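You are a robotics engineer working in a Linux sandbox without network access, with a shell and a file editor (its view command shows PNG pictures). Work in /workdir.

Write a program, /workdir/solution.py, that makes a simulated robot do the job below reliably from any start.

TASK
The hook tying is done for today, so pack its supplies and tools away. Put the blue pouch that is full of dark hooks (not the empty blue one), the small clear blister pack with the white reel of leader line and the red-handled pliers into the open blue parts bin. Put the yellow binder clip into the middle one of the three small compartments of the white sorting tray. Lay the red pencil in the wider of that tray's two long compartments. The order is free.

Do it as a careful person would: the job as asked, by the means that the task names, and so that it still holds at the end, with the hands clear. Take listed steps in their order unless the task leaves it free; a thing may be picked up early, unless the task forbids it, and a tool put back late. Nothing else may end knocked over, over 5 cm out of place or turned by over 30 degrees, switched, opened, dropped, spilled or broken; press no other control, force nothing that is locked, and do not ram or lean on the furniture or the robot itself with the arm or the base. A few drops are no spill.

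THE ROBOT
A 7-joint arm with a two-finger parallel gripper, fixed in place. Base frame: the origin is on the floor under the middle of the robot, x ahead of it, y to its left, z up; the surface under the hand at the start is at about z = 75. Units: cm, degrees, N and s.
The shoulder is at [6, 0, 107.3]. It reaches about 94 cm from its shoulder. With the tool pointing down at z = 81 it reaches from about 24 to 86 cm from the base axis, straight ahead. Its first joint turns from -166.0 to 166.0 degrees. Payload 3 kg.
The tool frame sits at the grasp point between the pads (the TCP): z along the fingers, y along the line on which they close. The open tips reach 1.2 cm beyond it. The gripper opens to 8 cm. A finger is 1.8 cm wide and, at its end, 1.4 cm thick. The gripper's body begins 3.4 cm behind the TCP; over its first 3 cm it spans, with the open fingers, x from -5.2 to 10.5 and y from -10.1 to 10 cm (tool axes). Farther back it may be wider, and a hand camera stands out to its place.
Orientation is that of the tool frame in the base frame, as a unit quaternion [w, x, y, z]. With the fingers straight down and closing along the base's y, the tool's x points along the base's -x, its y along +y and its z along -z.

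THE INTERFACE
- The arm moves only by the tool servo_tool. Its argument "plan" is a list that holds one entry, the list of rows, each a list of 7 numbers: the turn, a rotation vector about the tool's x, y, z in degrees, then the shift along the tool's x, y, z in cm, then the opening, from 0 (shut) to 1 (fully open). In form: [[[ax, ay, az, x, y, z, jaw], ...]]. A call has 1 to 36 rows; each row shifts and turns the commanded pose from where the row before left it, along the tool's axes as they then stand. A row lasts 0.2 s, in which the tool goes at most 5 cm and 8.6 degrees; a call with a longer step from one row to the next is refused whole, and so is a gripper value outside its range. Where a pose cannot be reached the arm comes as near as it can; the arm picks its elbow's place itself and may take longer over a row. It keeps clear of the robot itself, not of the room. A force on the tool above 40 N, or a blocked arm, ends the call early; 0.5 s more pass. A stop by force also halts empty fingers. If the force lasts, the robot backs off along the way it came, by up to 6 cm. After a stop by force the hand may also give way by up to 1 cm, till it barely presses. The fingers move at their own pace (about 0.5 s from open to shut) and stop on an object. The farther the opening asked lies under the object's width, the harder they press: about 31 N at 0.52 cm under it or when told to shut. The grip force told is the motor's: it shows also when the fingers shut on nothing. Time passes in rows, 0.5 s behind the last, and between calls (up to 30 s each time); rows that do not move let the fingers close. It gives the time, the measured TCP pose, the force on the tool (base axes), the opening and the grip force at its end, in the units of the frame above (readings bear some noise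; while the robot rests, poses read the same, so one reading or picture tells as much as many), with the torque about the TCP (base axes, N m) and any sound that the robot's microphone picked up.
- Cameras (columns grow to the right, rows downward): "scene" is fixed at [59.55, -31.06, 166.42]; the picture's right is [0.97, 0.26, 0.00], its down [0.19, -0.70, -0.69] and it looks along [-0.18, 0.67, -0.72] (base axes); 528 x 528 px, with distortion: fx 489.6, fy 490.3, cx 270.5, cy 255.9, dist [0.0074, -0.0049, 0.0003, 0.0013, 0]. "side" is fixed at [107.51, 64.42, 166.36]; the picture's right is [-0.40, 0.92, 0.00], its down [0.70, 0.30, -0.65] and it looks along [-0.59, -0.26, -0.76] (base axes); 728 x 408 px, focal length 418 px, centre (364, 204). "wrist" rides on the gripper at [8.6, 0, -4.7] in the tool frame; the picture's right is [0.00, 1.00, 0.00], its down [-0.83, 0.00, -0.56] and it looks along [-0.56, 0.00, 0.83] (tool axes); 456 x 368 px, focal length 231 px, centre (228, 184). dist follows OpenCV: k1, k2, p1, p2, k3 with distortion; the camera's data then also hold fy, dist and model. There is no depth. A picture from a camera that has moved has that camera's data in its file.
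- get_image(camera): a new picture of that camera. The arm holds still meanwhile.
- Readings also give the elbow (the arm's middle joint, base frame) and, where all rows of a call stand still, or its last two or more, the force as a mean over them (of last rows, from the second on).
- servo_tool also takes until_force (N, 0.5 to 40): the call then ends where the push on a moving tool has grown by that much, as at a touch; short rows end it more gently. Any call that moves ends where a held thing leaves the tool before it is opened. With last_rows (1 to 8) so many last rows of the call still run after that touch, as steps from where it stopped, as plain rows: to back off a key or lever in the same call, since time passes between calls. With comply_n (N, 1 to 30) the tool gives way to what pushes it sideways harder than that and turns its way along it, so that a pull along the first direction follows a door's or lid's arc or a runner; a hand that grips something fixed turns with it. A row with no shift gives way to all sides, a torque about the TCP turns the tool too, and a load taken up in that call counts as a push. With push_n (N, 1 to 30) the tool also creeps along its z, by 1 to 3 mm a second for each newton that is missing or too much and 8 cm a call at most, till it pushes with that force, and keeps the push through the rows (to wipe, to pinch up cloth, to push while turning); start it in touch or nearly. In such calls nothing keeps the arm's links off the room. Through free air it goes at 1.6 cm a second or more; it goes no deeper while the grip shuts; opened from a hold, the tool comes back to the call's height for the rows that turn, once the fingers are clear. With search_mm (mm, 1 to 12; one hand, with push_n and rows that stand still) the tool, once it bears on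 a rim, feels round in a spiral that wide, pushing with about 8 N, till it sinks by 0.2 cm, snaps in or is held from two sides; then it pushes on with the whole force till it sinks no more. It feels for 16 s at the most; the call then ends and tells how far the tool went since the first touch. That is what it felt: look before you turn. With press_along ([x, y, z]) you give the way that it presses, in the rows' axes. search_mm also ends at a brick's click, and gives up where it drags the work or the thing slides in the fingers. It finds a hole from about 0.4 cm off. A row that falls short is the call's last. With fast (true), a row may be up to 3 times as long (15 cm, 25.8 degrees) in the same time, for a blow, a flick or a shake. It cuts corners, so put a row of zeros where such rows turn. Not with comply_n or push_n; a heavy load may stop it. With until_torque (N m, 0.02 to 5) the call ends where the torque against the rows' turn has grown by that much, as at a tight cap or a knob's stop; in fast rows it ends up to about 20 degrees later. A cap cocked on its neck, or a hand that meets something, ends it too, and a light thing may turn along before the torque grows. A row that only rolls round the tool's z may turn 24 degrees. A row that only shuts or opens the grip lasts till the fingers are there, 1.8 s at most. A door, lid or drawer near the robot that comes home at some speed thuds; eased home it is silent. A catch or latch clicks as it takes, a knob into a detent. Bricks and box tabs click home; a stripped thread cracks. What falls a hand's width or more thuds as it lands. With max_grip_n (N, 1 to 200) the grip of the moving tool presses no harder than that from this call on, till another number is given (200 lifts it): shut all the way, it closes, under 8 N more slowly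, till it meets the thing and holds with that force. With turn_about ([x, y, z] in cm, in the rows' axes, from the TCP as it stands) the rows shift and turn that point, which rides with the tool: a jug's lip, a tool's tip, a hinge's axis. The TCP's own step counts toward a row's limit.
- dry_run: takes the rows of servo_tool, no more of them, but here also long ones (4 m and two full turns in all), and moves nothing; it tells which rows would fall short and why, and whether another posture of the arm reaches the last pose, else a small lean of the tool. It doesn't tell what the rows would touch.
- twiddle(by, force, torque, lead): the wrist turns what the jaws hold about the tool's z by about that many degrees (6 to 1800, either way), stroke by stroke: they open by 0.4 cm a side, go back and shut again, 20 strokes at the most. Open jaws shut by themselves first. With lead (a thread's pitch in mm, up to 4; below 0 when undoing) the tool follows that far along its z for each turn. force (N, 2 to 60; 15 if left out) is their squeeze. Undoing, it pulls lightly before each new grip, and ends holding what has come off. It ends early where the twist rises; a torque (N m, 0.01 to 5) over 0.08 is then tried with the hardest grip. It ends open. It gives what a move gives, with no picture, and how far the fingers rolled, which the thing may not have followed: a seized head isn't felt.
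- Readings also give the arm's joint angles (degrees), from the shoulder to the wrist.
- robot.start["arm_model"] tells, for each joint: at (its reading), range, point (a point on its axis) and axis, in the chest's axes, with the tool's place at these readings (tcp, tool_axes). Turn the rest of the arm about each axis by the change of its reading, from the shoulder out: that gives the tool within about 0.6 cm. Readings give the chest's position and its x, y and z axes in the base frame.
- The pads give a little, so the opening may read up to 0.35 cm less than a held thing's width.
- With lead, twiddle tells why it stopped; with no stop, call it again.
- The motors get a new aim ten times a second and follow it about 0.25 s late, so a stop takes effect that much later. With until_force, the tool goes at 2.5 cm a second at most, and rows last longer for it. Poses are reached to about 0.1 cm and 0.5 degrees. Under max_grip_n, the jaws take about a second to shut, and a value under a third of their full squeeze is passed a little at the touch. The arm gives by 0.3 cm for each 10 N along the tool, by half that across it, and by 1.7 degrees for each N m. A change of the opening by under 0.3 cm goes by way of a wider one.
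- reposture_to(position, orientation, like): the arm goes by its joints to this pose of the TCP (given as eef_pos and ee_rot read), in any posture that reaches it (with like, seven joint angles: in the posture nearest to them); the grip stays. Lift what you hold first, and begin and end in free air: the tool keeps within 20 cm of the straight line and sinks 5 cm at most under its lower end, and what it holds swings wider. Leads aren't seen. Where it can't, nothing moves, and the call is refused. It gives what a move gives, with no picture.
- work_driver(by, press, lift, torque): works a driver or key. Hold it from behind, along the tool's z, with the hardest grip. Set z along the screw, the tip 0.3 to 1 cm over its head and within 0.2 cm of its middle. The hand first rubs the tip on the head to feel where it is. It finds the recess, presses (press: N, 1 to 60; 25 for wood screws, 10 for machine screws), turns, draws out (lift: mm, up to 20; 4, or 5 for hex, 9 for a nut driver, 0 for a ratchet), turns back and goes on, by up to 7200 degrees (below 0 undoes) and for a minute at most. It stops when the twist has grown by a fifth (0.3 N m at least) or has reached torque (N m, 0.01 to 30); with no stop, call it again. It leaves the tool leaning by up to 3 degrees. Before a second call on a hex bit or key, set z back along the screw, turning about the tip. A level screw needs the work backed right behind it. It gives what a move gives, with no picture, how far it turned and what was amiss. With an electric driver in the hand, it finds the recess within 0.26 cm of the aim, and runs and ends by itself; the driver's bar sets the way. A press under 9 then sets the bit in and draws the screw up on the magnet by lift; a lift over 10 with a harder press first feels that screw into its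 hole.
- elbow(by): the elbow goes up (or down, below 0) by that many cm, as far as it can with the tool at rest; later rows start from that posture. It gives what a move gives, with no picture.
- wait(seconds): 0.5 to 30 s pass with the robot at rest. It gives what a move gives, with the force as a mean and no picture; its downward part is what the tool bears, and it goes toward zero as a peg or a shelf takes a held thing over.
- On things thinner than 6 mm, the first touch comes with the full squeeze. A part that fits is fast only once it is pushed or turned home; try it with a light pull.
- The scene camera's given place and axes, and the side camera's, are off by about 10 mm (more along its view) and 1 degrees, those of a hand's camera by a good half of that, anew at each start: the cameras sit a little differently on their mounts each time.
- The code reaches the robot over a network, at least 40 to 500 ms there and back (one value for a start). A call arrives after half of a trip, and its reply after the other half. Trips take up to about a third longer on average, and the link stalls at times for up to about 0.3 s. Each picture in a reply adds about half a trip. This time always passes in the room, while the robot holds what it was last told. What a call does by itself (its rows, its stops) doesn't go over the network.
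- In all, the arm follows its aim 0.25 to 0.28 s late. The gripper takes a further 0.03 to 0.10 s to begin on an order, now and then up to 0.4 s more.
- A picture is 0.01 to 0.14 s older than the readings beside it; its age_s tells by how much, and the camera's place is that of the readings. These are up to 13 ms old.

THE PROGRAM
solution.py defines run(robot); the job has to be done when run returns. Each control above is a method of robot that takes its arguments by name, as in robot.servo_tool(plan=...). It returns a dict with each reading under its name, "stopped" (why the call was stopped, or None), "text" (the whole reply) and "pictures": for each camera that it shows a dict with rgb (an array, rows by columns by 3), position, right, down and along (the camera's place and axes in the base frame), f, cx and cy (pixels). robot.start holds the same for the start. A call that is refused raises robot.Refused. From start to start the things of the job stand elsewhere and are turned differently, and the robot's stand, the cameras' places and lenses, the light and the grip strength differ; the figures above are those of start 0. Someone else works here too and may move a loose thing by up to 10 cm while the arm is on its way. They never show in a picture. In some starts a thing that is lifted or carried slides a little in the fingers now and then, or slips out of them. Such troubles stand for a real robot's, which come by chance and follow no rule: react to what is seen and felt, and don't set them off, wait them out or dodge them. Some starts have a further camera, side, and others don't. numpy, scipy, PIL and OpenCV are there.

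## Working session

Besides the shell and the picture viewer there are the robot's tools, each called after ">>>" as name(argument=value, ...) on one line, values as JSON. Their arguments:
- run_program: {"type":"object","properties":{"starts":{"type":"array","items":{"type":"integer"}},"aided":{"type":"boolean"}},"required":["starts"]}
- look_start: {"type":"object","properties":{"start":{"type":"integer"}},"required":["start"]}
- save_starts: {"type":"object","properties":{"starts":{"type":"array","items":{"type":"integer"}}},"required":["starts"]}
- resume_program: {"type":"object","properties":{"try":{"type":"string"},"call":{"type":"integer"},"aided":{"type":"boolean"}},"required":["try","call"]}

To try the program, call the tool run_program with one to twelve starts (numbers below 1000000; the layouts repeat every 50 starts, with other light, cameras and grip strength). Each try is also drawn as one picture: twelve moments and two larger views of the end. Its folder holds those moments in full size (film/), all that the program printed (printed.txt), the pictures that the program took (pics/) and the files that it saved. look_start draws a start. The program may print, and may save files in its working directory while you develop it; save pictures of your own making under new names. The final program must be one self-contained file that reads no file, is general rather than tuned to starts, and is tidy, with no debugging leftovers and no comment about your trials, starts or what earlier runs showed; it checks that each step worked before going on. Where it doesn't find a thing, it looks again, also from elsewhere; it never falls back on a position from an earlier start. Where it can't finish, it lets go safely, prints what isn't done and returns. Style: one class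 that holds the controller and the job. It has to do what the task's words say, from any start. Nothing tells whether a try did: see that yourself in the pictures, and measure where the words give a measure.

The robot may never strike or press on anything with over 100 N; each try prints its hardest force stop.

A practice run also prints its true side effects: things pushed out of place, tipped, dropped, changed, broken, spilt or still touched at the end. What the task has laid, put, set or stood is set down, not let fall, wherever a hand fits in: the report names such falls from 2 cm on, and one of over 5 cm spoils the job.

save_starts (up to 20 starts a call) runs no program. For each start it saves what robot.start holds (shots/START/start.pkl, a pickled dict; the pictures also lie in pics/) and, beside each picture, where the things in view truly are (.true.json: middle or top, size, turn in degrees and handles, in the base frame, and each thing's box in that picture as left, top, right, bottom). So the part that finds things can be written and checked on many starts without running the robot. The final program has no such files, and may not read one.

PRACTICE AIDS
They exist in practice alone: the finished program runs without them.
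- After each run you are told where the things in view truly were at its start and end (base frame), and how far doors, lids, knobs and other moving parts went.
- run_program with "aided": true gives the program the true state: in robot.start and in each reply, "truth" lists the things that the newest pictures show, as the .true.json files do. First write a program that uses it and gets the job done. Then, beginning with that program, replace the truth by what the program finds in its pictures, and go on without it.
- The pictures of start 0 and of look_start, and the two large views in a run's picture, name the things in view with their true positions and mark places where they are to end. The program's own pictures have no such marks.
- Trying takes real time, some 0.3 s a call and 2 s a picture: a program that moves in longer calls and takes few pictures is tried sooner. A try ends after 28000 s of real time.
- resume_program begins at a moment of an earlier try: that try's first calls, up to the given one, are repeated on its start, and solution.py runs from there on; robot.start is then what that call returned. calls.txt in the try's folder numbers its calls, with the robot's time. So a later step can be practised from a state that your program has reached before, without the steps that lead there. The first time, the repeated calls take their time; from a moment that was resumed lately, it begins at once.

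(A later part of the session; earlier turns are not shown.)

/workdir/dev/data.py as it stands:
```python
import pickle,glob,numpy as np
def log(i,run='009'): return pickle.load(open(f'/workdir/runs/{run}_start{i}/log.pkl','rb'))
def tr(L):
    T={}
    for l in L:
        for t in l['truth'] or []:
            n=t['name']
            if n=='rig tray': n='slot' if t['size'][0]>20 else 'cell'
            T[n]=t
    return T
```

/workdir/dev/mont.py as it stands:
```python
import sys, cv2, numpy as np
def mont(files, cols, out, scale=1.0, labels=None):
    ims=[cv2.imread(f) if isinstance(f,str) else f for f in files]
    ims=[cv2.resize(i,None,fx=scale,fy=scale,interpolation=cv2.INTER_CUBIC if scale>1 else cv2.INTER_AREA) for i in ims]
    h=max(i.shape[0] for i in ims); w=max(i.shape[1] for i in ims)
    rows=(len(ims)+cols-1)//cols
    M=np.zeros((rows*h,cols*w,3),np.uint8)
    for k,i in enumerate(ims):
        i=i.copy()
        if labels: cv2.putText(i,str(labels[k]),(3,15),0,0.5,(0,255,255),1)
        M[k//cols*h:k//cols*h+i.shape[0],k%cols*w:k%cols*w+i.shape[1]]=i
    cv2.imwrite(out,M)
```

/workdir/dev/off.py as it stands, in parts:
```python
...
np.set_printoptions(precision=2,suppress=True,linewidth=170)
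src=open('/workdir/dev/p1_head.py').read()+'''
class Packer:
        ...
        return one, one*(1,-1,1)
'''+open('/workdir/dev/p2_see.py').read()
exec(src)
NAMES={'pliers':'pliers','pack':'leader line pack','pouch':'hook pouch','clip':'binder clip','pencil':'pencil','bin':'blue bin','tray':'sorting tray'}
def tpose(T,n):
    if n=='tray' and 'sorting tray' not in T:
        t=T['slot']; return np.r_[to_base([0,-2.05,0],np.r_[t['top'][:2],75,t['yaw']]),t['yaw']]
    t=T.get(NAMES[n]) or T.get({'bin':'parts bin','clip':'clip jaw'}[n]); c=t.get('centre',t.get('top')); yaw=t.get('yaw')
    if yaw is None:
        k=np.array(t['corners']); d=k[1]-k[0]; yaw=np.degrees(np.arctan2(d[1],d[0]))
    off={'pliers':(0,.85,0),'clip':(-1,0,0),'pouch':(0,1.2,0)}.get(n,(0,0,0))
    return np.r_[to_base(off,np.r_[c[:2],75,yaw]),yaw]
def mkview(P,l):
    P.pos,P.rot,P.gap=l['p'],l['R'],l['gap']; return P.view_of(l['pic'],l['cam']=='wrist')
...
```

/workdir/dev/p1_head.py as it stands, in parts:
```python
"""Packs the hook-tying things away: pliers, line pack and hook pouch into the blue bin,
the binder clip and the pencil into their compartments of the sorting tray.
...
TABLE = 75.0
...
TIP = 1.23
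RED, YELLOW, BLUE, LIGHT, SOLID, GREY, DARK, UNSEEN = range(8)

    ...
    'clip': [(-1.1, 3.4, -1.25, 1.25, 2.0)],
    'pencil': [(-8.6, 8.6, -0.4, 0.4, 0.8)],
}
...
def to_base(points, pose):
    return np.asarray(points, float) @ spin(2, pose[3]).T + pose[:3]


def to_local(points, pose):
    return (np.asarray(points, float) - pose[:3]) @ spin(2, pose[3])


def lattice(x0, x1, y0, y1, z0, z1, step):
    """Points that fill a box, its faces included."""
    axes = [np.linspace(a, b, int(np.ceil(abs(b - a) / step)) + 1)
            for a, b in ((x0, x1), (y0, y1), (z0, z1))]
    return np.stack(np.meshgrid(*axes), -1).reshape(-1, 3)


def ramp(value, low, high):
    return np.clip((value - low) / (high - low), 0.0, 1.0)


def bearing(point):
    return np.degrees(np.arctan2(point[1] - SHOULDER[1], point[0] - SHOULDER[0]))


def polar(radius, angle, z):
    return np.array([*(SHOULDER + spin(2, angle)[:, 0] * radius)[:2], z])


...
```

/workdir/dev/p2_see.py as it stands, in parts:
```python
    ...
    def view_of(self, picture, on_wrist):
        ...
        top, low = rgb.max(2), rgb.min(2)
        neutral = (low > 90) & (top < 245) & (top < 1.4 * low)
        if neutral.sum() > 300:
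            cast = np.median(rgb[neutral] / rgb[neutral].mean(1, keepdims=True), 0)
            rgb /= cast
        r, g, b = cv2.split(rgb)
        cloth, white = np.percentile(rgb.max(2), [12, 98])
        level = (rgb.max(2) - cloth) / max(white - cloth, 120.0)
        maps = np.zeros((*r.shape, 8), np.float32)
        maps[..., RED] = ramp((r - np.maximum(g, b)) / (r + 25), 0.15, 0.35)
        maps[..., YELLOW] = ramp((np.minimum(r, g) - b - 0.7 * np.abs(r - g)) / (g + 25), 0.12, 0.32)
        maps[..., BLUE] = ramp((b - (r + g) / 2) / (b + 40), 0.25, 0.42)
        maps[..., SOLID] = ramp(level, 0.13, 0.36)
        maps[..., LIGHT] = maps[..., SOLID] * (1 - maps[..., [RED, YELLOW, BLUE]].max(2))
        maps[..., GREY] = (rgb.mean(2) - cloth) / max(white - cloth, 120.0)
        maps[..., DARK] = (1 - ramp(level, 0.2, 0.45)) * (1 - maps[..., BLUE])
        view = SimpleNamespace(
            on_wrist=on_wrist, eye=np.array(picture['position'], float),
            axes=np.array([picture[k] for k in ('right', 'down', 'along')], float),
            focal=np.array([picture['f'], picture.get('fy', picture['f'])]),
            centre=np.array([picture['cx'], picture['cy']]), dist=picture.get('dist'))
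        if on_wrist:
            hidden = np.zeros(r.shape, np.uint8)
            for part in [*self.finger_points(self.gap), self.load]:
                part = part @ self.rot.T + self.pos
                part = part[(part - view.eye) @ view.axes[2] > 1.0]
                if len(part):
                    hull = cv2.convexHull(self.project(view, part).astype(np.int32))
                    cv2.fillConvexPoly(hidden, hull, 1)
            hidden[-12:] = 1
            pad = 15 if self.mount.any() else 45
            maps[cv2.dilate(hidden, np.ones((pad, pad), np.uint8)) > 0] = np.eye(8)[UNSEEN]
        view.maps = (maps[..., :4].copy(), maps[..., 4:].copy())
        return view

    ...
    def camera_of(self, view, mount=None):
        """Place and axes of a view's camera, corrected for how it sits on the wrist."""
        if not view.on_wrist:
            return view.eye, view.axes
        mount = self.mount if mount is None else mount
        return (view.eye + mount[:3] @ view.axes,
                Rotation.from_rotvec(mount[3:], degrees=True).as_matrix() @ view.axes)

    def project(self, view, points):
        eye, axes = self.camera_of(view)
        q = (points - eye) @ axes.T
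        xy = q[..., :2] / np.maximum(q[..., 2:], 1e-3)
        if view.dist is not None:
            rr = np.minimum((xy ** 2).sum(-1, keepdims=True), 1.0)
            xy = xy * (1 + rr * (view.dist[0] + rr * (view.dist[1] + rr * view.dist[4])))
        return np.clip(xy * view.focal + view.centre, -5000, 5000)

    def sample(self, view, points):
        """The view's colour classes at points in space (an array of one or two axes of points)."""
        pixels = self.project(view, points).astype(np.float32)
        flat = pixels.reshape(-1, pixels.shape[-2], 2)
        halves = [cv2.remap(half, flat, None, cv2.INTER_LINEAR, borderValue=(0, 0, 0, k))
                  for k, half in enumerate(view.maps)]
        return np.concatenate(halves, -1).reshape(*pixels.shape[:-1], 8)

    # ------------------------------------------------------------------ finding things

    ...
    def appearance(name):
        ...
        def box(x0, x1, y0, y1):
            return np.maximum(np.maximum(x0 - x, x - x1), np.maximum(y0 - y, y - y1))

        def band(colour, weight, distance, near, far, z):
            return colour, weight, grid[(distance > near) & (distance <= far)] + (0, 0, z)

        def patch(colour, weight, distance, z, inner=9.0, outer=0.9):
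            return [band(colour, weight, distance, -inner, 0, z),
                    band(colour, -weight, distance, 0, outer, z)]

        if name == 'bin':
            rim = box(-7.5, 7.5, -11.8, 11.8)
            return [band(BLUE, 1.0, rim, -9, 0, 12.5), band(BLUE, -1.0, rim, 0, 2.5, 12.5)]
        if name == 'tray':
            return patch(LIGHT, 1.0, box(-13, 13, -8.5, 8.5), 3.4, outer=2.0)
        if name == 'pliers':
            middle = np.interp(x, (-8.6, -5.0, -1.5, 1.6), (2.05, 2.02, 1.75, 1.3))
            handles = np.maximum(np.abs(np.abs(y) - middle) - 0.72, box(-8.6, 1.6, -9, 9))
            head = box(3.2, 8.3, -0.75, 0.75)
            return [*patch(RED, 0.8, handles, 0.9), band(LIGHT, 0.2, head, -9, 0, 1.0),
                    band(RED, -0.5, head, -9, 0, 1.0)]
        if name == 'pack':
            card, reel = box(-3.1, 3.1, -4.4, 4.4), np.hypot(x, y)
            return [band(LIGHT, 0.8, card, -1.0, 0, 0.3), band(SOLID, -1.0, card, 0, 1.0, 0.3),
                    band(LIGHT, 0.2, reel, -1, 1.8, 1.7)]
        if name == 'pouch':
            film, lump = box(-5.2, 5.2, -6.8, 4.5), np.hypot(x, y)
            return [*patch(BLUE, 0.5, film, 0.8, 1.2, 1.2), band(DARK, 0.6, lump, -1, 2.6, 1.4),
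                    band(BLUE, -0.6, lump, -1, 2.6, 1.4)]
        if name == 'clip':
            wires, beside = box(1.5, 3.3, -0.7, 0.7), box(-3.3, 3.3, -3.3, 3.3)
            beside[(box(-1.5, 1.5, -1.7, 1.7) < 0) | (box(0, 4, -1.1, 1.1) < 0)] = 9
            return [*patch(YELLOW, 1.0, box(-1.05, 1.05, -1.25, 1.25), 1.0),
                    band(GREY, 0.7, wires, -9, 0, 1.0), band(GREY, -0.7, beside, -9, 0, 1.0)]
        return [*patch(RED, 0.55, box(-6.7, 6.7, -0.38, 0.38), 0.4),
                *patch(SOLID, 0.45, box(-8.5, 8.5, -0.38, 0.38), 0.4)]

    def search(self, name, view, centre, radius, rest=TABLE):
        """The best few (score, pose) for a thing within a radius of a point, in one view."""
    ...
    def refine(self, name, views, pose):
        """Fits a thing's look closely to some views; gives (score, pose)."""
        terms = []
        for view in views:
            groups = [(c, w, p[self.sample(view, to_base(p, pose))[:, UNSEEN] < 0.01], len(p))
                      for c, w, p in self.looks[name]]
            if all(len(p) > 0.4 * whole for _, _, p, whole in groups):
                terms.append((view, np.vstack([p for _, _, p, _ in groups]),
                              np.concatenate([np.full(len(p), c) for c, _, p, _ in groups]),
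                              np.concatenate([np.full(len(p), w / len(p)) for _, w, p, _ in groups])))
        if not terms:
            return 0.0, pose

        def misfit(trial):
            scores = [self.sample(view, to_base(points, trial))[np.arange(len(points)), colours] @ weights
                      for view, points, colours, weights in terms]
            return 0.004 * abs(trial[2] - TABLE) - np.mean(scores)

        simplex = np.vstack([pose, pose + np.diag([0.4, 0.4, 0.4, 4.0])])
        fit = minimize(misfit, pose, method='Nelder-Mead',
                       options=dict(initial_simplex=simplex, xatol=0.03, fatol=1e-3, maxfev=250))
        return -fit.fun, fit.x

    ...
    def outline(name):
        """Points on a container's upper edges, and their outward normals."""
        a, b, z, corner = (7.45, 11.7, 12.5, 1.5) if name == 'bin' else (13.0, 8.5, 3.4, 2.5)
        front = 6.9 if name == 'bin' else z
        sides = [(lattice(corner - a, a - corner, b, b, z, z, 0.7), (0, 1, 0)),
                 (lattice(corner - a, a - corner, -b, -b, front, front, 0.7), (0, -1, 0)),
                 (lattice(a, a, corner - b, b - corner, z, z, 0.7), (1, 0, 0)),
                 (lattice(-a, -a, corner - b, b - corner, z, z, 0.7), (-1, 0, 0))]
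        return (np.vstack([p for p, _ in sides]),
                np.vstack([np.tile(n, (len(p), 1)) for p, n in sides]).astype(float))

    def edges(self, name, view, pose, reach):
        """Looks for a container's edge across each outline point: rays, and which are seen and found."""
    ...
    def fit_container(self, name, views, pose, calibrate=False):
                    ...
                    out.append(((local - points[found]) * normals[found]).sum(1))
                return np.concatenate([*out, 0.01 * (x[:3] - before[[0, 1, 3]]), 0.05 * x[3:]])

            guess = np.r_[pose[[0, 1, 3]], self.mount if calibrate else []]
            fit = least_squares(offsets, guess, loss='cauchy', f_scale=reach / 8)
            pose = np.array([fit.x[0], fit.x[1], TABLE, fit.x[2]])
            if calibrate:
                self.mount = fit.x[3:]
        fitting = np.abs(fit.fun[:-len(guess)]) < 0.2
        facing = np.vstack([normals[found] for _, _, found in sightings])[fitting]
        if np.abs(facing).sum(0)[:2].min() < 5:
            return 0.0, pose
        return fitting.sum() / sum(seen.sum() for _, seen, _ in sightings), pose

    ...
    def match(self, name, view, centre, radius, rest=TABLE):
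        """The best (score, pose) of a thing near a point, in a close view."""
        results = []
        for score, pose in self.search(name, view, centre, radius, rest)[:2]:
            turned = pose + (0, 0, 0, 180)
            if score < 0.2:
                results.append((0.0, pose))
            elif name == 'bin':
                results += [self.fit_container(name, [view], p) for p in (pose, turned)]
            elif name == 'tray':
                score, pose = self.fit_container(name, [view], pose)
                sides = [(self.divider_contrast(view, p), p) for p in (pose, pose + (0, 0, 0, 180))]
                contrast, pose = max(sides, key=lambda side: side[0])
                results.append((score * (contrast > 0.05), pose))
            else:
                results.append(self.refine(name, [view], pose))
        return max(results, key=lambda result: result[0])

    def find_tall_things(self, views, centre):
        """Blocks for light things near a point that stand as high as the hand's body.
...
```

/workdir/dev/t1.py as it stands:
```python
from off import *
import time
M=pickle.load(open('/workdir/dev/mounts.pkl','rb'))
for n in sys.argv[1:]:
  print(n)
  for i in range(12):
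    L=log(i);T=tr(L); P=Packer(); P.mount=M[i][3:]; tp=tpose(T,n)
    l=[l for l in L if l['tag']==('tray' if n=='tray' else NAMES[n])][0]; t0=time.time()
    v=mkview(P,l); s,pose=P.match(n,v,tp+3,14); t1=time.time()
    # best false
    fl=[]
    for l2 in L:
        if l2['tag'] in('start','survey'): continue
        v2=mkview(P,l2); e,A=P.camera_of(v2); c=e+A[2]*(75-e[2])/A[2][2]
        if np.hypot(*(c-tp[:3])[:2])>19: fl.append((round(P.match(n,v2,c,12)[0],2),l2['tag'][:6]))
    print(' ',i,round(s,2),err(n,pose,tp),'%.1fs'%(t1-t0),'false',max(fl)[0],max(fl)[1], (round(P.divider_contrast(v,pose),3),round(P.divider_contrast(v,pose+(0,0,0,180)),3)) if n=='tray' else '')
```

```bash
cd /workdir/dev; export OMP_NUM_THREADS=1 OPENBLAS_NUM_THREADS=1; (timeout 500 python t1.py tray bin pliers > o1.txt 2>&1 &  timeout 500 python t1.py pack pouch clip pencil > o2.txt 2>&1; wait); cat o1.txt o2.txt | sed 's/np.float..//g'
```

```text
tray
  0 1.0 [ 0.03 -0.13  0.   -0.36] 0.3s false 0.47 hook p ((0.617), (0.036))
  1 1.0 [0.03 0.06 0.   0.26] 0.2s false 0.53 pliers ((0.616), (0.012))
  2 1.0 [0.06 0.07 0.   0.89] 0.2s false 0.46 hook p ((0.581), (0.022))
  3 1.0 [-0.11  0.1   0.    0.54] 0.2s false 0.49 hook p ((0.646), (0.02))
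  4 1.0 [-0.04 -0.03  0.    0.22] 0.2s false 0.5 hook p ((0.582), (0.014))
  5 1.0 [-0.09  0.04  0.   -0.05] 0.2s false 0.0 pliers ((0.563), (0.024))
  6 1.0 [-0.01  0.08  0.    0.27] 0.3s false 0.47 hook p ((0.604), (0.01))
  7 1.0 [0.01 0.02 0.   0.52] 0.2s false 0.45 leader ((0.509), (0.017))
  8 0.97 [-0.1  -0.07  0.    0.27] 0.2s false 0.67 leader ((0.494), (0.019))
  9 1.0 [-0.03 -0.07  0.    0.11] 0.2s false 0.77 binder ((0.505), (0.018))
  10 1.0 [-0.04 -0.12  0.   -0.26] 0.3s false 0.48 hook p ((0.551), (0.026))
  11 1.0 [-0.02  0.06  0.    0.16] 0.2s false 0.47 hook p ((0.521), (0.016))
bin
  0 0.94 [-0.09  0.    0.    0.41] 0.2s false 0.0 tray 
  1 1.0 [ 0.07 -0.07  0.    0.12] 0.3s false 0.0 tray 
  2 0.9 [0.2  0.21 0.   0.12] 0.3s false 0.0 tray 
  3 0.61 [ 0.13 -0.12  0.    0.37] 0.4s false 0.0 tray 
  4 1.0 [-0.09 -0.02  0.    0.18] 0.3s false 0.0 tray 
  5 0.57 [-0.12  0.18  0.   -0.17] 0.3s false 0.0 tray 
  6 0.8 [-0.15  0.08  0.    0.35] 0.3s false 0.0 tray 
  7 0.83 [0.14 0.13 0.   0.34] 0.3s false 0.0 tray 
  8 1.0 [-0.2   0.32  0.    0.12] 0.2s false 0.0 tray 
  9 0.91 [0.06 0.08 0.   0.02] 0.3s false 0.0 tray 
  10 0.66 [0.09 0.19 0.   0.56] 0.3s false 0.0 tray 
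  11 0.98 [-0.05  0.1   0.    0.33] 0.3s false 0.0 tray 
pliers
  0 0.84 [ 0.21 -0.15  0.22  0.41] 0.6s false 0.47 leader 
  1 0.87 [ 0.1   0.09  0.3  -0.5 ] 0.6s false 0.2 tray 
  2 0.88 [ 0.02 -0.14  0.26  0.52] 0.6s false 0.27 pencil 
  3 0.87 [ 0.02 -0.21  0.49  0.82] 0.7s false 0.44 binder 
  4 0.86 [ 0.06 -0.34  0.3   0.69] 0.6s false 0.43 binder 
  5 0.88 [ 0.08 -0.01  0.48 -0.66] 0.5s false 0.27 pencil 
  6 0.81 [-0.02 -0.48  0.47  0.88] 0.6s false 0.31 pencil 
  7 0.86 [-0.03  0.1   0.51 -0.91] 0.6s false 0.48 leader 
  8 0.82 [ 0.2   0.24  0.64 -0.6 ] 0.6s false 0.38 pencil 
  9 0.92 [-0.19 -0.02  0.44  0.64] 0.6s false 0.31 pencil 
  10 0.92 [-0.06 -0.11  0.43 -0.05] 0.6s false 0.34 pencil 
  11 0.85 [-0.02  0.08  0.66 -0.16] 0.5s false 0.3 pencil 
pack
  0 0.89 [-0.19 -0.07  0.1  -0.59] 0.3s false 0.5 tray 
  1 0.9 [ 0.22 -0.02  0.42  0.12] 0.3s false 0.54 tray 
  2 0.92 [-0.13  0.02  0.28 -0.04] 0.4s false 0.53 tray 
  3 0.89 [-0.15 -0.16  0.16  0.45] 0.3s false 0.51 hook p 
  4 0.93 [ 0.1  -0.03  0.11 -0.31] 0.3s false 0.51 tray 
  5 0.88 [-0.18  0.01  0.04  0.02] 0.4s false 0.55 tray 
  6 0.92 [0.16 0.21 0.32 0.17] 0.3s false 0.51 tray 
  7 0.96 [-0.08  0.25  0.28  0.2 ] 0.4s false 0.52 hook p 
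  8 0.85 [-0.07  0.21  0.39  0.32] 0.4s false 0.51 binder 
  9 0.9 [-0.08 -0.06  0.19  0.41] 0.4s false 0.55 tray 
  10 0.97 [ 0.04  0.39  0.24 -0.23] 0.4s false 0.5 tray 
  11 0.88 [ 0.34 -0.17  0.59  0.66] 0.5s false 0.5 tray 
pouch
  0 0.94 [ 0.05 -0.18 -0.35  0.14] 0.3s false 0.71 pliers 
  1 0.91 [-0.22 -0.12 -0.04  0.27] 0.3s false 0.69 pencil 
  2 0.9 [-0.24 -0.21  0.05  0.14] 0.3s false 0.69 pencil 
  3 0.89 [-0.21 -0.16 -0.18  1.91] 0.3s false 0.71 pliers 
  4 0.93 [ 0.16 -0.06 -0.85  0.16] 0.4s false 0.6 tray 
  5 0.94 [ 0.03 -0.27 -0.19 -0.31] 0.3s false 0.62 leader 
  6 0.95 [ 0.25 -0.14 -0.61  0.29] 0.4s false 0.61 blue b 
  7 0.9 [-0.   -0.15 -0.19  0.73] 0.3s false 0.64 blue b 
  8 0.88 [ 0.37 -0.67 -1.1  -0.2 ] 0.3s false 0.7 pencil 
  9 0.93 [ 0.16 -0.28 -0.39  0.47] 0.3s false 0.63 pliers 
  10 0.89 [-0.21 -0.12  0.06  0.32] 0.3s false 0.6 tray 
  11 0.9 [ 0.06 -0.14 -0.2   0.31] 0.4s false 0.62 blue b 
clip
  0 0.99 [ 1.25  0.73  1.84 -0.79] 0.3s false 0.43 tray 
  1 0.96 [ 0.82 -1.31  2.41  8.11] 0.3s false 0.59 hook p 
  2 0.97 [-1.43  0.01  2.18  0.76] 0.3s false 0.63 hook p 
  3 0.95 [ 0.45  1.61  2.34 -3.19] 0.3s false 0.63 pliers 
  4 0.89 [ 0.17  0.39  0.49 -0.1 ] 0.4s false 0.62 leader 
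  5 0.96 [0.92 0.39 1.15 1.24] 0.5s false 0.63 pencil 
  6 0.92 [  -2.89   -2.65   -9.19 -106.5 ] 0.4s false 0.57 hook p 
  7 0.99 [-1.57  1.02  2.83 -6.25] 0.4s false 0.61 hook p 
  8 0.97 [ 1.73  0.48  2.73 -0.41] 0.4s false 0.61 pencil 
  9 0.75 [ 1.15  0.64  1.77 -1.88] 0.4s false 0.5 leader 
  10 0.99 [-1.01  1.42  2.74 -0.82] 0.3s false 0.62 pencil 
  11 0.97 [-0.47 -1.77  2.67  1.96] 0.2s false 0.62 pencil 
pencil
  0 0.87 [ 0.32 -0.13  0.37  0.16] 0.5s false 0.49 pliers 
  1 0.87 [ 0.27 -0.08  0.24  0.14] 0.5s false 0.23 tray 
  2 0.71 [ 0.06 -0.01  0.09  0.83] 0.5s false 0.48 pliers 
  3 0.86 [ 0.29 -0.13  0.62 -0.03] 0.7s false 0.48 pliers 
  4 0.86 [ 0.44 -0.13  0.03 -0.07] 0.7s false 0.48 pliers 
  5 0.86 [ 0.37 -0.06 -0.    0.41] 0.8s false 0.5 pliers 
  6 0.74 [0.56 0.09 0.57 0.74] 0.7s false 0.5 binder 
  7 0.83 [0.46 0.28 0.62 0.58] 0.6s false 0.49 pliers 
  8 0.83 [0.39 0.3  0.82 0.01] 0.6s false 0.43 pliers 
  9 0.88 [0.22 0.01 0.03 0.73] 0.5s false 0.49 pliers 
  10 0.86 [ 0.32  0.03  0.04 -0.38] 0.5s false 0.5 pliers 
  11 0.86 [0.51 0.03 0.09 0.53] 0.6s false 0.49 binder 
```

```bash
cd /workdir/dev; export OMP_NUM_THREADS=1 OPENBLAS_NUM_THREADS=1; python - <<'E'
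s=open('p2_see.py').read()
def rep(a,b):
    global s
    assert s.count(a)==1,(a,s.count(a)); s=s.replace(a,b)
rep("maps = np.zeros((*r.shape, 8), np.float32)","maps = np.zeros((*r.shape, UNSEEN + 1), np.float32)")
rep("""        maps[..., DARK] = (1 - ramp(level, 0.2, 0.45)) * (1 - maps[..., BLUE])
""","""        maps[..., DARK] = 1 - np.maximum(ramp(level, 0.2, 0.45), maps[..., BLUE])
        around = cv2.medianBlur(picture['rgb'][..., 1].copy(), 9)
        maps[..., THIN] = ramp(np.abs(picture['rgb'][..., 1] - around.astype(np.float32)), 5, 25)
        blank = np.eye(UNSEEN + 1)[UNSEEN]
        maps[[0, -1]] = maps[:, [0, -1]] = blank
""")
rep("            on_wrist=on_wrist, eye","            maps=maps, on_wrist=on_wrist, eye")
rep("= np.eye(8)[UNSEEN]\n        view.maps = (maps[..., :4].copy(), maps[..., 4:].copy())\n","= blank\n")
rep("return np.clip(xy * view.focal + view.centre, -5000, 5000)","return np.clip(xy * view.focal + view.centre, -5000, 5000)")
old=s[s.index('        """The view\'s colour classes at points'):s.index("    # ------------------------------------------------------------------ finding")]
rep(old,'''        """The view's colour classes at points in space."""
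        pixels = np.clip(self.project(view, points), 0, np.array(view.maps.shape[1::-1]) - 1.001)
        whole = pixels.astype(int)
        col, row = whole[..., 0], whole[..., 1]
        part = (pixels - whole).astype(np.float32)
        a, b = part[..., :1], part[..., 1:]
        return ((view.maps[row, col] * (1 - a) + view.maps[row, col + 1] * a) * (1 - b)
                + (view.maps[row + 1, col] * (1 - a) + view.maps[row + 1, col + 1] * a) * b)

''')
rep("- 0.72, box","- 0.77, box")
rep("""[*patch(BLUE, 0.5, film, 0.8, 1.2, 1.2), band(DARK, 0.6, lump, -1, 2.6, 1.4),
                    band(BLUE, -0.6, lump, -1, 2.6, 1.4)]""","""[*patch(BLUE, 0.8, film, 0.8, 1.2, 1.2), band(DARK, 0.4, lump, -1, 2.6, 1.4),
                    band(SOLID, -0.3, lump, -1, 2.6, 1.4)]""")
old=s[s.index("            wires, beside = box"):s.index("        return [*patch(RED, 0.55")]
rep(old,'''            wires, beside = box(1.7, 3.4, -0.8, 0.8), box(-3.4, 3.4, -3.4, 3.4)
            beside[(box(-1.7, 1.7, -1.9, 1.9) < 0) | (box(0, 4, -1.2, 1.2) < 0)] = 9
            return [*patch(YELLOW, 0.9, box(-1.13, 1.13, -1.3, 1.3), 0.9),
                    band(THIN, 0.3, wires, -9, 0, 1.0), band(THIN, -0.3, beside, -9, 0, 1.0)]
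''')
s=s.replace("-0.38, 0.38","-0.4, 0.4")
rep("            return 0.004 * abs(trial[2] - TABLE) - np.mean(scores)","            return stiffness * abs(trial[2] - pose[2]) - np.mean(scores)")
rep("        def misfit(trial):","        stiffness = 0.02 if len(terms) > 1 else 0.5\n\n        def misfit(trial):")
rep('''        """Fits a thing's look closely to some views; gives (score, pose)."""''','''        """Fits a thing's look closely to some views, and its height if two show it; gives (score, pose)."""''')
rep('''                contrast, pose = max(sides, key=lambda side: side[0])
                results.append((score * (contrast > 0.05), pose))''','''                (other, _), (contrast, pose) = sorted(sides, key=lambda side: side[0])
                results.append((score * (contrast > max(0.12, 3 * other)), pose))''')
open('p2_see.py','w').write(s)
s=open('p1_head.py').read()
rep("DARK, UNSEEN = range(8)","DARK, THIN, UNSEEN = range(9)")
open('p1_head.py','w').write(s)
E
cat > t2.py <<'E'
from off import *
M=pickle.load(open('/workdir/dev/mounts.pkl','rb'))
for i in (3,5,10,6,2):
    L=log(i);T=tr(L); P=Packer(); P.mount=M[i][3:]; tp=tpose(T,'bin')
    l=[l for l in L if l['tag']=='blue bin'][0]; v=mkview(P,l); s,pose=P.match('bin',v,tp+3,14)
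    pts,nn=P.outline('bin'); rays,seen,found=P.edges('bin',v,pose,0.8); e,A=P.camera_of(v); r=rays@A
    sp=e+r*((75+pts[:,2]-e[2])/r[:,2])[:,None]; o=((to_local(sp,pose)-pts)*nn).sum(1)
    print(i,round(s,2),'eye',to_local(e,pose))
    for n in np.unique(nn,axis=0):
        m=(nn==n).all(1); print('   ',n[:2],seen[m].sum(),found[m].sum(),np.percentile(o[m&found],[10,50,90]) if found[m].any() else '')
E
python t2.py; sed -i 's/    print(. .,i,round(s,2).*/    R.append(np.r_[s,err(n,pose,tp),max(fl)[0]])\n  R=np.array(R); print("  score",R[:,0],"\\n  err mean",R[:,1:5].mean(0),"max",np.abs(R[:,1:5]).max(0),"\\n  false",R[:,5])/; s/^  print(n)/  print(n); R=[]/' t1.py; (timeout 500 python t1.py tray pouch pliers > o1.txt 2>&1 &  timeout 500 python t1.py pack clip pencil > o2.txt 2>&1; wait); cat o1.txt o2.txt
```

```text
3 0.61 eye [ 5.57 16.37 31.56]
    [-1.  0.] 31 31 [0.21 0.26 0.32]
    [ 0. -1.] 18 18 [-0.15 -0.    0.11]
    [0. 1.] 0 0 
    [1. 0.] 31 31 [-0.01  0.02  0.03]
5 0.57 eye [ 0.18 -8.31 34.23]
    [-1.  0.] 31 31 [-0.01  0.01  0.04]
    [ 0. -1.] 18 18 [-0.26 -0.22  0.26]
    [0. 1.] 18 18 [-0.08 -0.01  0.04]
    [1. 0.] 31 31 [0.19 0.28 0.33]
10 0.66 eye [  0.11 -17.27  32.59]
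    [-1.  0.] 31 31 [0.18 0.25 0.29]
    [ 0. -1.] 0 0 
    [0. 1.] 18 18 [-0.12 -0.    0.04]
    [1. 0.] 31 31 [-0.01  0.02  0.03]
6 0.8 eye [17.94  0.96 32.15]
    [-1.  0.] 29 29 [-0.31 -0.02  0.05]
    [ 0. -1.] 18 16 [-0.13 -0.02  0.06]
    [0. 1.] 14 14 [-0.03 -0.    0.01]
    [1. 0.] 0 0 
2 0.9 eye [-13.64 -11.33  32.58]
    [-1.  0.] 0 0 
    [ 0. -1.] 0 0 
    [0. 1.] 10 10 [-0.28 -0.04  0.08]
    [1. 0.] 27 27 [-0.11 -0.01  0.06]
tray
  score [1.   1.   1.   1.   1.   1.   1.   1.   0.97 1.   1.   1.  ] 
  err mean [-0.03  0.    0.    0.21] max [0.11 0.13 0.   0.89] 
  false [0.   0.53 0.   0.39 0.   0.   0.   0.   0.   0.77 0.   0.  ]
pouch
  score [0.98 0.93 0.92 0.92 0.97 1.01 0.96 0.92 0.86 0.95 0.92 0.9 ] 
  err mean [-0.06 -0.24 -0.    0.25] max [0.23 0.35 0.   1.28] 
  false [0.58 0.55 0.54 0.54 0.4  0.43 0.42 0.46 0.55 0.45 0.4  0.42]
pliers
  score [0.85 0.88 0.89 0.88 0.88 0.88 0.82 0.87 0.84 0.91 0.91 0.86] 
  err mean [ 0.05 -0.1  -0.    0.15] max [0.19 0.21 0.   1.01] 
  false [0.45 0.2  0.26 0.43 0.43 0.24 0.25 0.47 0.37 0.26 0.29 0.27]
pack
  score [0.89 0.88 0.91 0.88 0.93 0.88 0.91 0.95 0.84 0.9  0.96 0.84] 
  err mean [-0.01  0.02 -0.    0.17] max [0.17 0.28 0.   0.75] 
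  false [0.5  0.53 0.51 0.51 0.51 0.55 0.51 0.52 0.51 0.55 0.5  0.5 ]
clip
  score [0.9  0.91 0.95 0.92 0.87 0.91 0.44 0.95 0.93 0.72 0.97 0.95] 
  err mean [-0.02  0.15 -0.   -1.36] max [0.37 0.64 0.   8.81] 
  false [0.22 0.2  0.21 0.22 0.23 0.23 0.22 0.2  0.2  0.21 0.23 0.2 ]
pencil
  score [0.87 0.87 0.71 0.86 0.86 0.86 0.74 0.83 0.83 0.88 0.86 0.86] 
  err mean [ 0.3  -0.03  0.    0.31] max [0.52 0.17 0.01 0.9 ] 
  false [0.49 0.22 0.46 0.45 0.44 0.5  0.47 0.47 0.44 0.49 0.5  0.46]
```

```bash
cd /workdir/dev; export OMP_NUM_THREADS=1 OPENBLAS_NUM_THREADS=1; sed -i "s/(7.45, 11.7, 12.5, 1.5)/(7.55, 11.8, 12.5, 1.5)/; s/fit.fun\[:-len(guess)\]) < 0.2/fit.fun[:-len(guess)]) < 0.3/" p2_see.py; cat > t2.py <<'E'
from off import *
M=pickle.load(open('/workdir/dev/mounts.pkl','rb'))
for i in range(12):
    L=log(i);T=tr(L); P=Packer(); P.mount=M[i][3:]; tp=tpose(T,'clip')
    for l in L:
      if l['tag']!='binder clip' and not (i in(6,9) and l['tag']=='survey'): continue
      v=mkview(P,l); rgb=l['pic']['rgb'].astype(float)
      top, low = rgb.max(2), rgb.min(2); neutral = (low > 90) & (top < 245) & (top < 1.4 * low)
      cast = np.median(rgb[neutral] / rgb[neutral].mean(1, keepdims=True), 0)
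      px=P.project(v,to_base(lattice(-.7,.7,-.9,.9,1,1,.2),tp)).astype(int)
      if px.min()<0 or px[:,0].max()>455 or px[:,1].max()>367: continue
      c=rgb[px[:,1],px[:,0]]; print(i,cast,np.percentile(c,50,axis=0),np.percentile(c,85,axis=0))
E
python t2.py
```

```text
0 [0.97 1.   1.03] [149.  149.5  74. ] [160. 161.  84.]
1 [1.   1.02 0.98] [145.  149.5  79. ] [160.15 166.    86.15]
2 [1.01 1.01 0.98] [195. 196. 109.] [209.   209.   119.15]
3 [0.99 1.01 1.  ] [212.  217.  119.5] [233.15 238.15 133.  ]
4 [1.02 1.01 0.96] [185.  184.5  91. ] [197.  196.  104.3]
5 [0.97 0.99 1.04] [149. 150.  71.] [163.3  166.    93.45]
6 [1.11 1.   0.9 ] [250. 238. 217.] [253. 240. 236.]
6 [1.09 0.99 0.92] [232.  215.5 120. ] [242.3 225.3 133. ]
6 [1.1  0.99 0.91] [205. 190.  97.] [223.3 206.3 112. ]
6 [1.1  0.99 0.91] [252.  237.5 171.5] [255.   250.   185.15]
7 [0.99 1.01 0.99] [171.5 173.   92. ] [180. 183.  95.]
8 [1. 1. 1.] [170.  169.5  92. ] [188.   189.    97.15]
9 [0.99 1.   1.01] [189. 196. 167.] [196.   202.   172.15]
9 [0.99 1.01 1.  ] [188.5 194.5 106. ] [205.   213.   121.15]
9 [0.97 1.   1.03] [201.5 210.  144.5] [209. 218. 157.]
10 [0.96 1.01 1.03] [158. 167.  88.] [165. 174.  95.]
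11 [0.98 1.   1.02] [171. 171.  87.] [182.6  184.15  97.  ]
```

```bash
cd /workdir/dev; export OMP_NUM_THREADS=1 OPENBLAS_NUM_THREADS=1; sed -i "s|/ (g + 25), 0.12, 0.32)|/ (g + 25), 0.09, 0.26)|" p2_see.py; cat > t3.py <<'E'
from off import *
import time
M=pickle.load(open('/workdir/dev/mounts.pkl','rb'))
for i in range(int(sys.argv[1]),12,2):
    L=log(i);T=tr(L); P=Packer(); t0=time.time()
    sc=L[0]['pic']; aim=sc['position']+sc['along']*(75-sc['position'][2])/sc['along'][2]
    out=[]
    for n in NAMES:
        if n=='pliers': P.mount=np.zeros(6)
        tp=tpose(T,n); res={}
        for grp in ('survey','fixed'):
            C=[]
            for l in L:
                if (grp=='survey' and l['tag']=='survey') or (grp=='fixed' and l['cam']!='wrist'):
                    v=l.setdefault('v',None) or mkview(P,l); l['v']=v
                    e,A=P.camera_of(v); c=e+A[2]*(75-e[2])/A[2][2]
                    C+=P.search(n,v,c if grp=='survey' else polar(60,bearing(aim)+10,75),42 if grp=='survey' else 60)
            d=[np.hypot(*(p-tp)[:2]) for s,p in C]; tol=9 if n=='bin' else 5
            res[grp]=(max([s for (s,p),k in zip(C,d) if k<tol],default=0),max([s for (s,p),k in zip(C,d) if k>=tol],default=0))
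        out.append('%s %.2f/%.2f %.2f/%.2f'%(n[:4],*res['survey'],*res['fixed']))
    print(i,' | '.join(out),'%.0fs'%(time.time()-t0),flush=True)
E
(timeout 550 python t3.py 0 > o1.txt 2>&1 &  timeout 550 python t3.py 1 > o2.txt 2>&1; wait); cat o1.txt o2.txt
```

```text
0 plie 0.76/0.44 0.80/0.45 | pack 0.84/0.49 0.82/0.54 | pouc 0.55/0.51 0.79/0.54 | clip 0.90/0.26 0.76/0.40 | penc 0.73/0.45 0.70/0.44 | bin 0.89/0.14 0.68/0.33 | tray 0.71/0.51 0.75/0.59 24s
2 plie 0.83/0.44 0.67/0.36 | pack 0.91/0.50 0.74/0.49 | pouc 0.66/0.53 0.81/0.57 | clip 0.84/0.34 0.78/0.48 | penc 0.74/0.43 0.71/0.37 | bin 0.77/0.23 0.52/0.73 | tray 0.75/0.54 0.92/0.56 24s
4 plie 0.80/0.43 0.69/0.35 | pack 0.87/0.49 0.84/0.51 | pouc 0.71/0.53 0.89/0.54 | clip 0.84/0.36 0.81/0.36 | penc 0.76/0.40 0.70/0.34 | bin 0.63/0.14 0.70/0.43 | tray 0.82/0.54 0.77/0.57 36s
6 plie 0.76/0.43 0.75/0.42 | pack 0.89/0.49 0.83/0.51 | pouc 0.69/0.52 0.80/0.55 | clip 0.77/0.25 0.75/0.55 | penc 0.73/0.37 0.70/0.36 | bin 0.73/0.18 0.81/0.62 | tray 0.88/0.54 0.89/0.57 27s
8 plie 0.78/0.42 0.78/0.44 | pack 0.73/0.49 0.75/0.60 | pouc 0.73/0.51 0.91/0.54 | clip 0.82/0.30 0.75/0.62 | penc 0.77/0.41 0.75/0.45 | bin 0.68/0.25 0.44/0.60 | tray 0.72/0.51 0.78/0.58 27s
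10 plie 0.78/0.57 0.72/0.41 | pack 0.89/0.49 0.76/0.60 | pouc 0.73/0.52 0.68/0.54 | clip 0.84/0.26 0.76/0.37 | penc 0.76/0.42 0.68/0.42 | bin 0.89/0.26 0.66/0.59 | tray 0.78/0.54 0.71/0.68 27s
1 plie 0.85/0.45 0.82/0.44 | pack 0.88/0.49 0.85/0.53 | pouc 0.62/0.54 0.88/0.58 | clip 0.87/0.33 0.82/0.39 | penc 0.77/0.53 0.70/0.44 | bin 0.86/0.20 0.81/0.57 | tray 0.89/0.52 0.93/0.56 24s
3 plie 0.82/0.42 0.72/0.44 | pack 0.85/0.50 0.85/0.52 | pouc 0.71/0.54 0.77/0.55 | clip 0.87/0.34 0.67/0.37 | penc 0.78/0.42 0.68/0.39 | bin 0.53/0.24 0.86/0.29 | tray 0.69/0.55 0.69/0.58 23s
5 plie 0.53/0.39 0.76/0.43 | pack 0.82/0.49 0.86/0.56 | pouc 0.75/0.54 0.89/0.56 | clip 0.92/0.39 0.80/0.34 | penc 0.74/0.44 0.73/0.42 | bin 0.63/0.12 0.82/0.65 | tray 0.50/0.54 0.66/0.68 33s
7 plie 0.80/0.43 0.80/0.43 | pack 0.82/0.51 0.82/0.62 | pouc 0.60/0.51 0.80/0.54 | clip 0.77/0.29 0.83/0.39 | penc 0.75/0.42 0.79/0.43 | bin 0.83/0.24 0.89/0.27 | tray 0.78/0.58 0.70/0.60 27s
9 plie 0.80/0.46 0.79/0.60 | pack 0.82/0.49 0.81/0.49 | pouc 0.79/0.54 0.78/0.80 | clip 0.80/0.28 0.78/0.36 | penc 0.80/0.41 0.69/0.55 | bin 0.65/0.24 0.55/0.61 | tray 0.61/0.54 0.83/0.54 25s
11 plie 0.56/0.40 0.69/0.30 | pack 0.85/0.49 0.75/0.54 | pouc 0.62/0.53 0.83/0.58 | clip 0.83/0.31 0.77/0.51 | penc 0.73/0.39 0.69/0.44 | bin 0.74/0.21 0.71/0.52 | tray 0.79/0.56 0.60/0.55 33s
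```

```bash
cd /workdir/dev; export OMP_NUM_THREADS=1 OPENBLAS_NUM_THREADS=1; cat > t4.py <<'E'
from off import *
from mont import mont
M=pickle.load(open('/workdir/dev/mounts.pkl','rb'))
ims=[]
for i in range(12):
    L=log(i);T=tr(L); P=Packer(); P.mount=M[i][3:]; tp=tpose(T,'pouch')
    ls=[l for l in L if l['cam']=='wrist' and l['tag'] in('survey','hook pouch','start','pencil','leader line pack','pliers','tray','binder clip')]
    V=[mkview(P,l) for l in ls]
    B=P.find_tall_things(V,tp)
    print(i,[(to_local(p[:3],tp)[:2].round(1).tolist(),round((p[3]-tp[3])%90),round(b[1]*2,1),round(b[3]*2,1)) for p,b in B])
    k=[l['tag'] for l in ls].index('hook pouch'); im=ls[k]['pic']['rgb'][...,::-1].copy()
    for p,b in B:
        for z in (0,12.4):
            q=P.project(V[k],to_base([[b[0],b[2],z],[b[1],b[2],z],[b[1],b[3],z],[b[0],b[3],z]],p)).astype(np.int32); cv2.polylines(im,[q],True,(0,0,255) if z else (0,255,0))
    ims.append(im)
mont(ims,6,'a.png',0.6)
E
python t4.py
```

```text
0 [([-0.5, -8.6], 72, 9.9, 3.3)]
1 []
2 [([-8.0, -7.6], 3, 5.9, 6.8)]
3 [([-9.2, -7.4], 11, 7.7, 7.0)]
4 [([-9.7, -6.4], 56, 7.0, 6.5)]
5 [([-9.3, -6.1], 56, 5.5, 6.5)]
6 [([-6.7, -6.8], 15, 4.7, 6.3)]
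7 [([-6.8, -6.9], 11, 5.6, 6.3)]
8 [([-10.2, -7.6], 56, 7.0, 5.5)]
9 []
10 [([-7.1, -6.7], 47, 4.6, 3.9)]
11 [([-8.3, -7.4], 56, 6.5, 4.5)]
```

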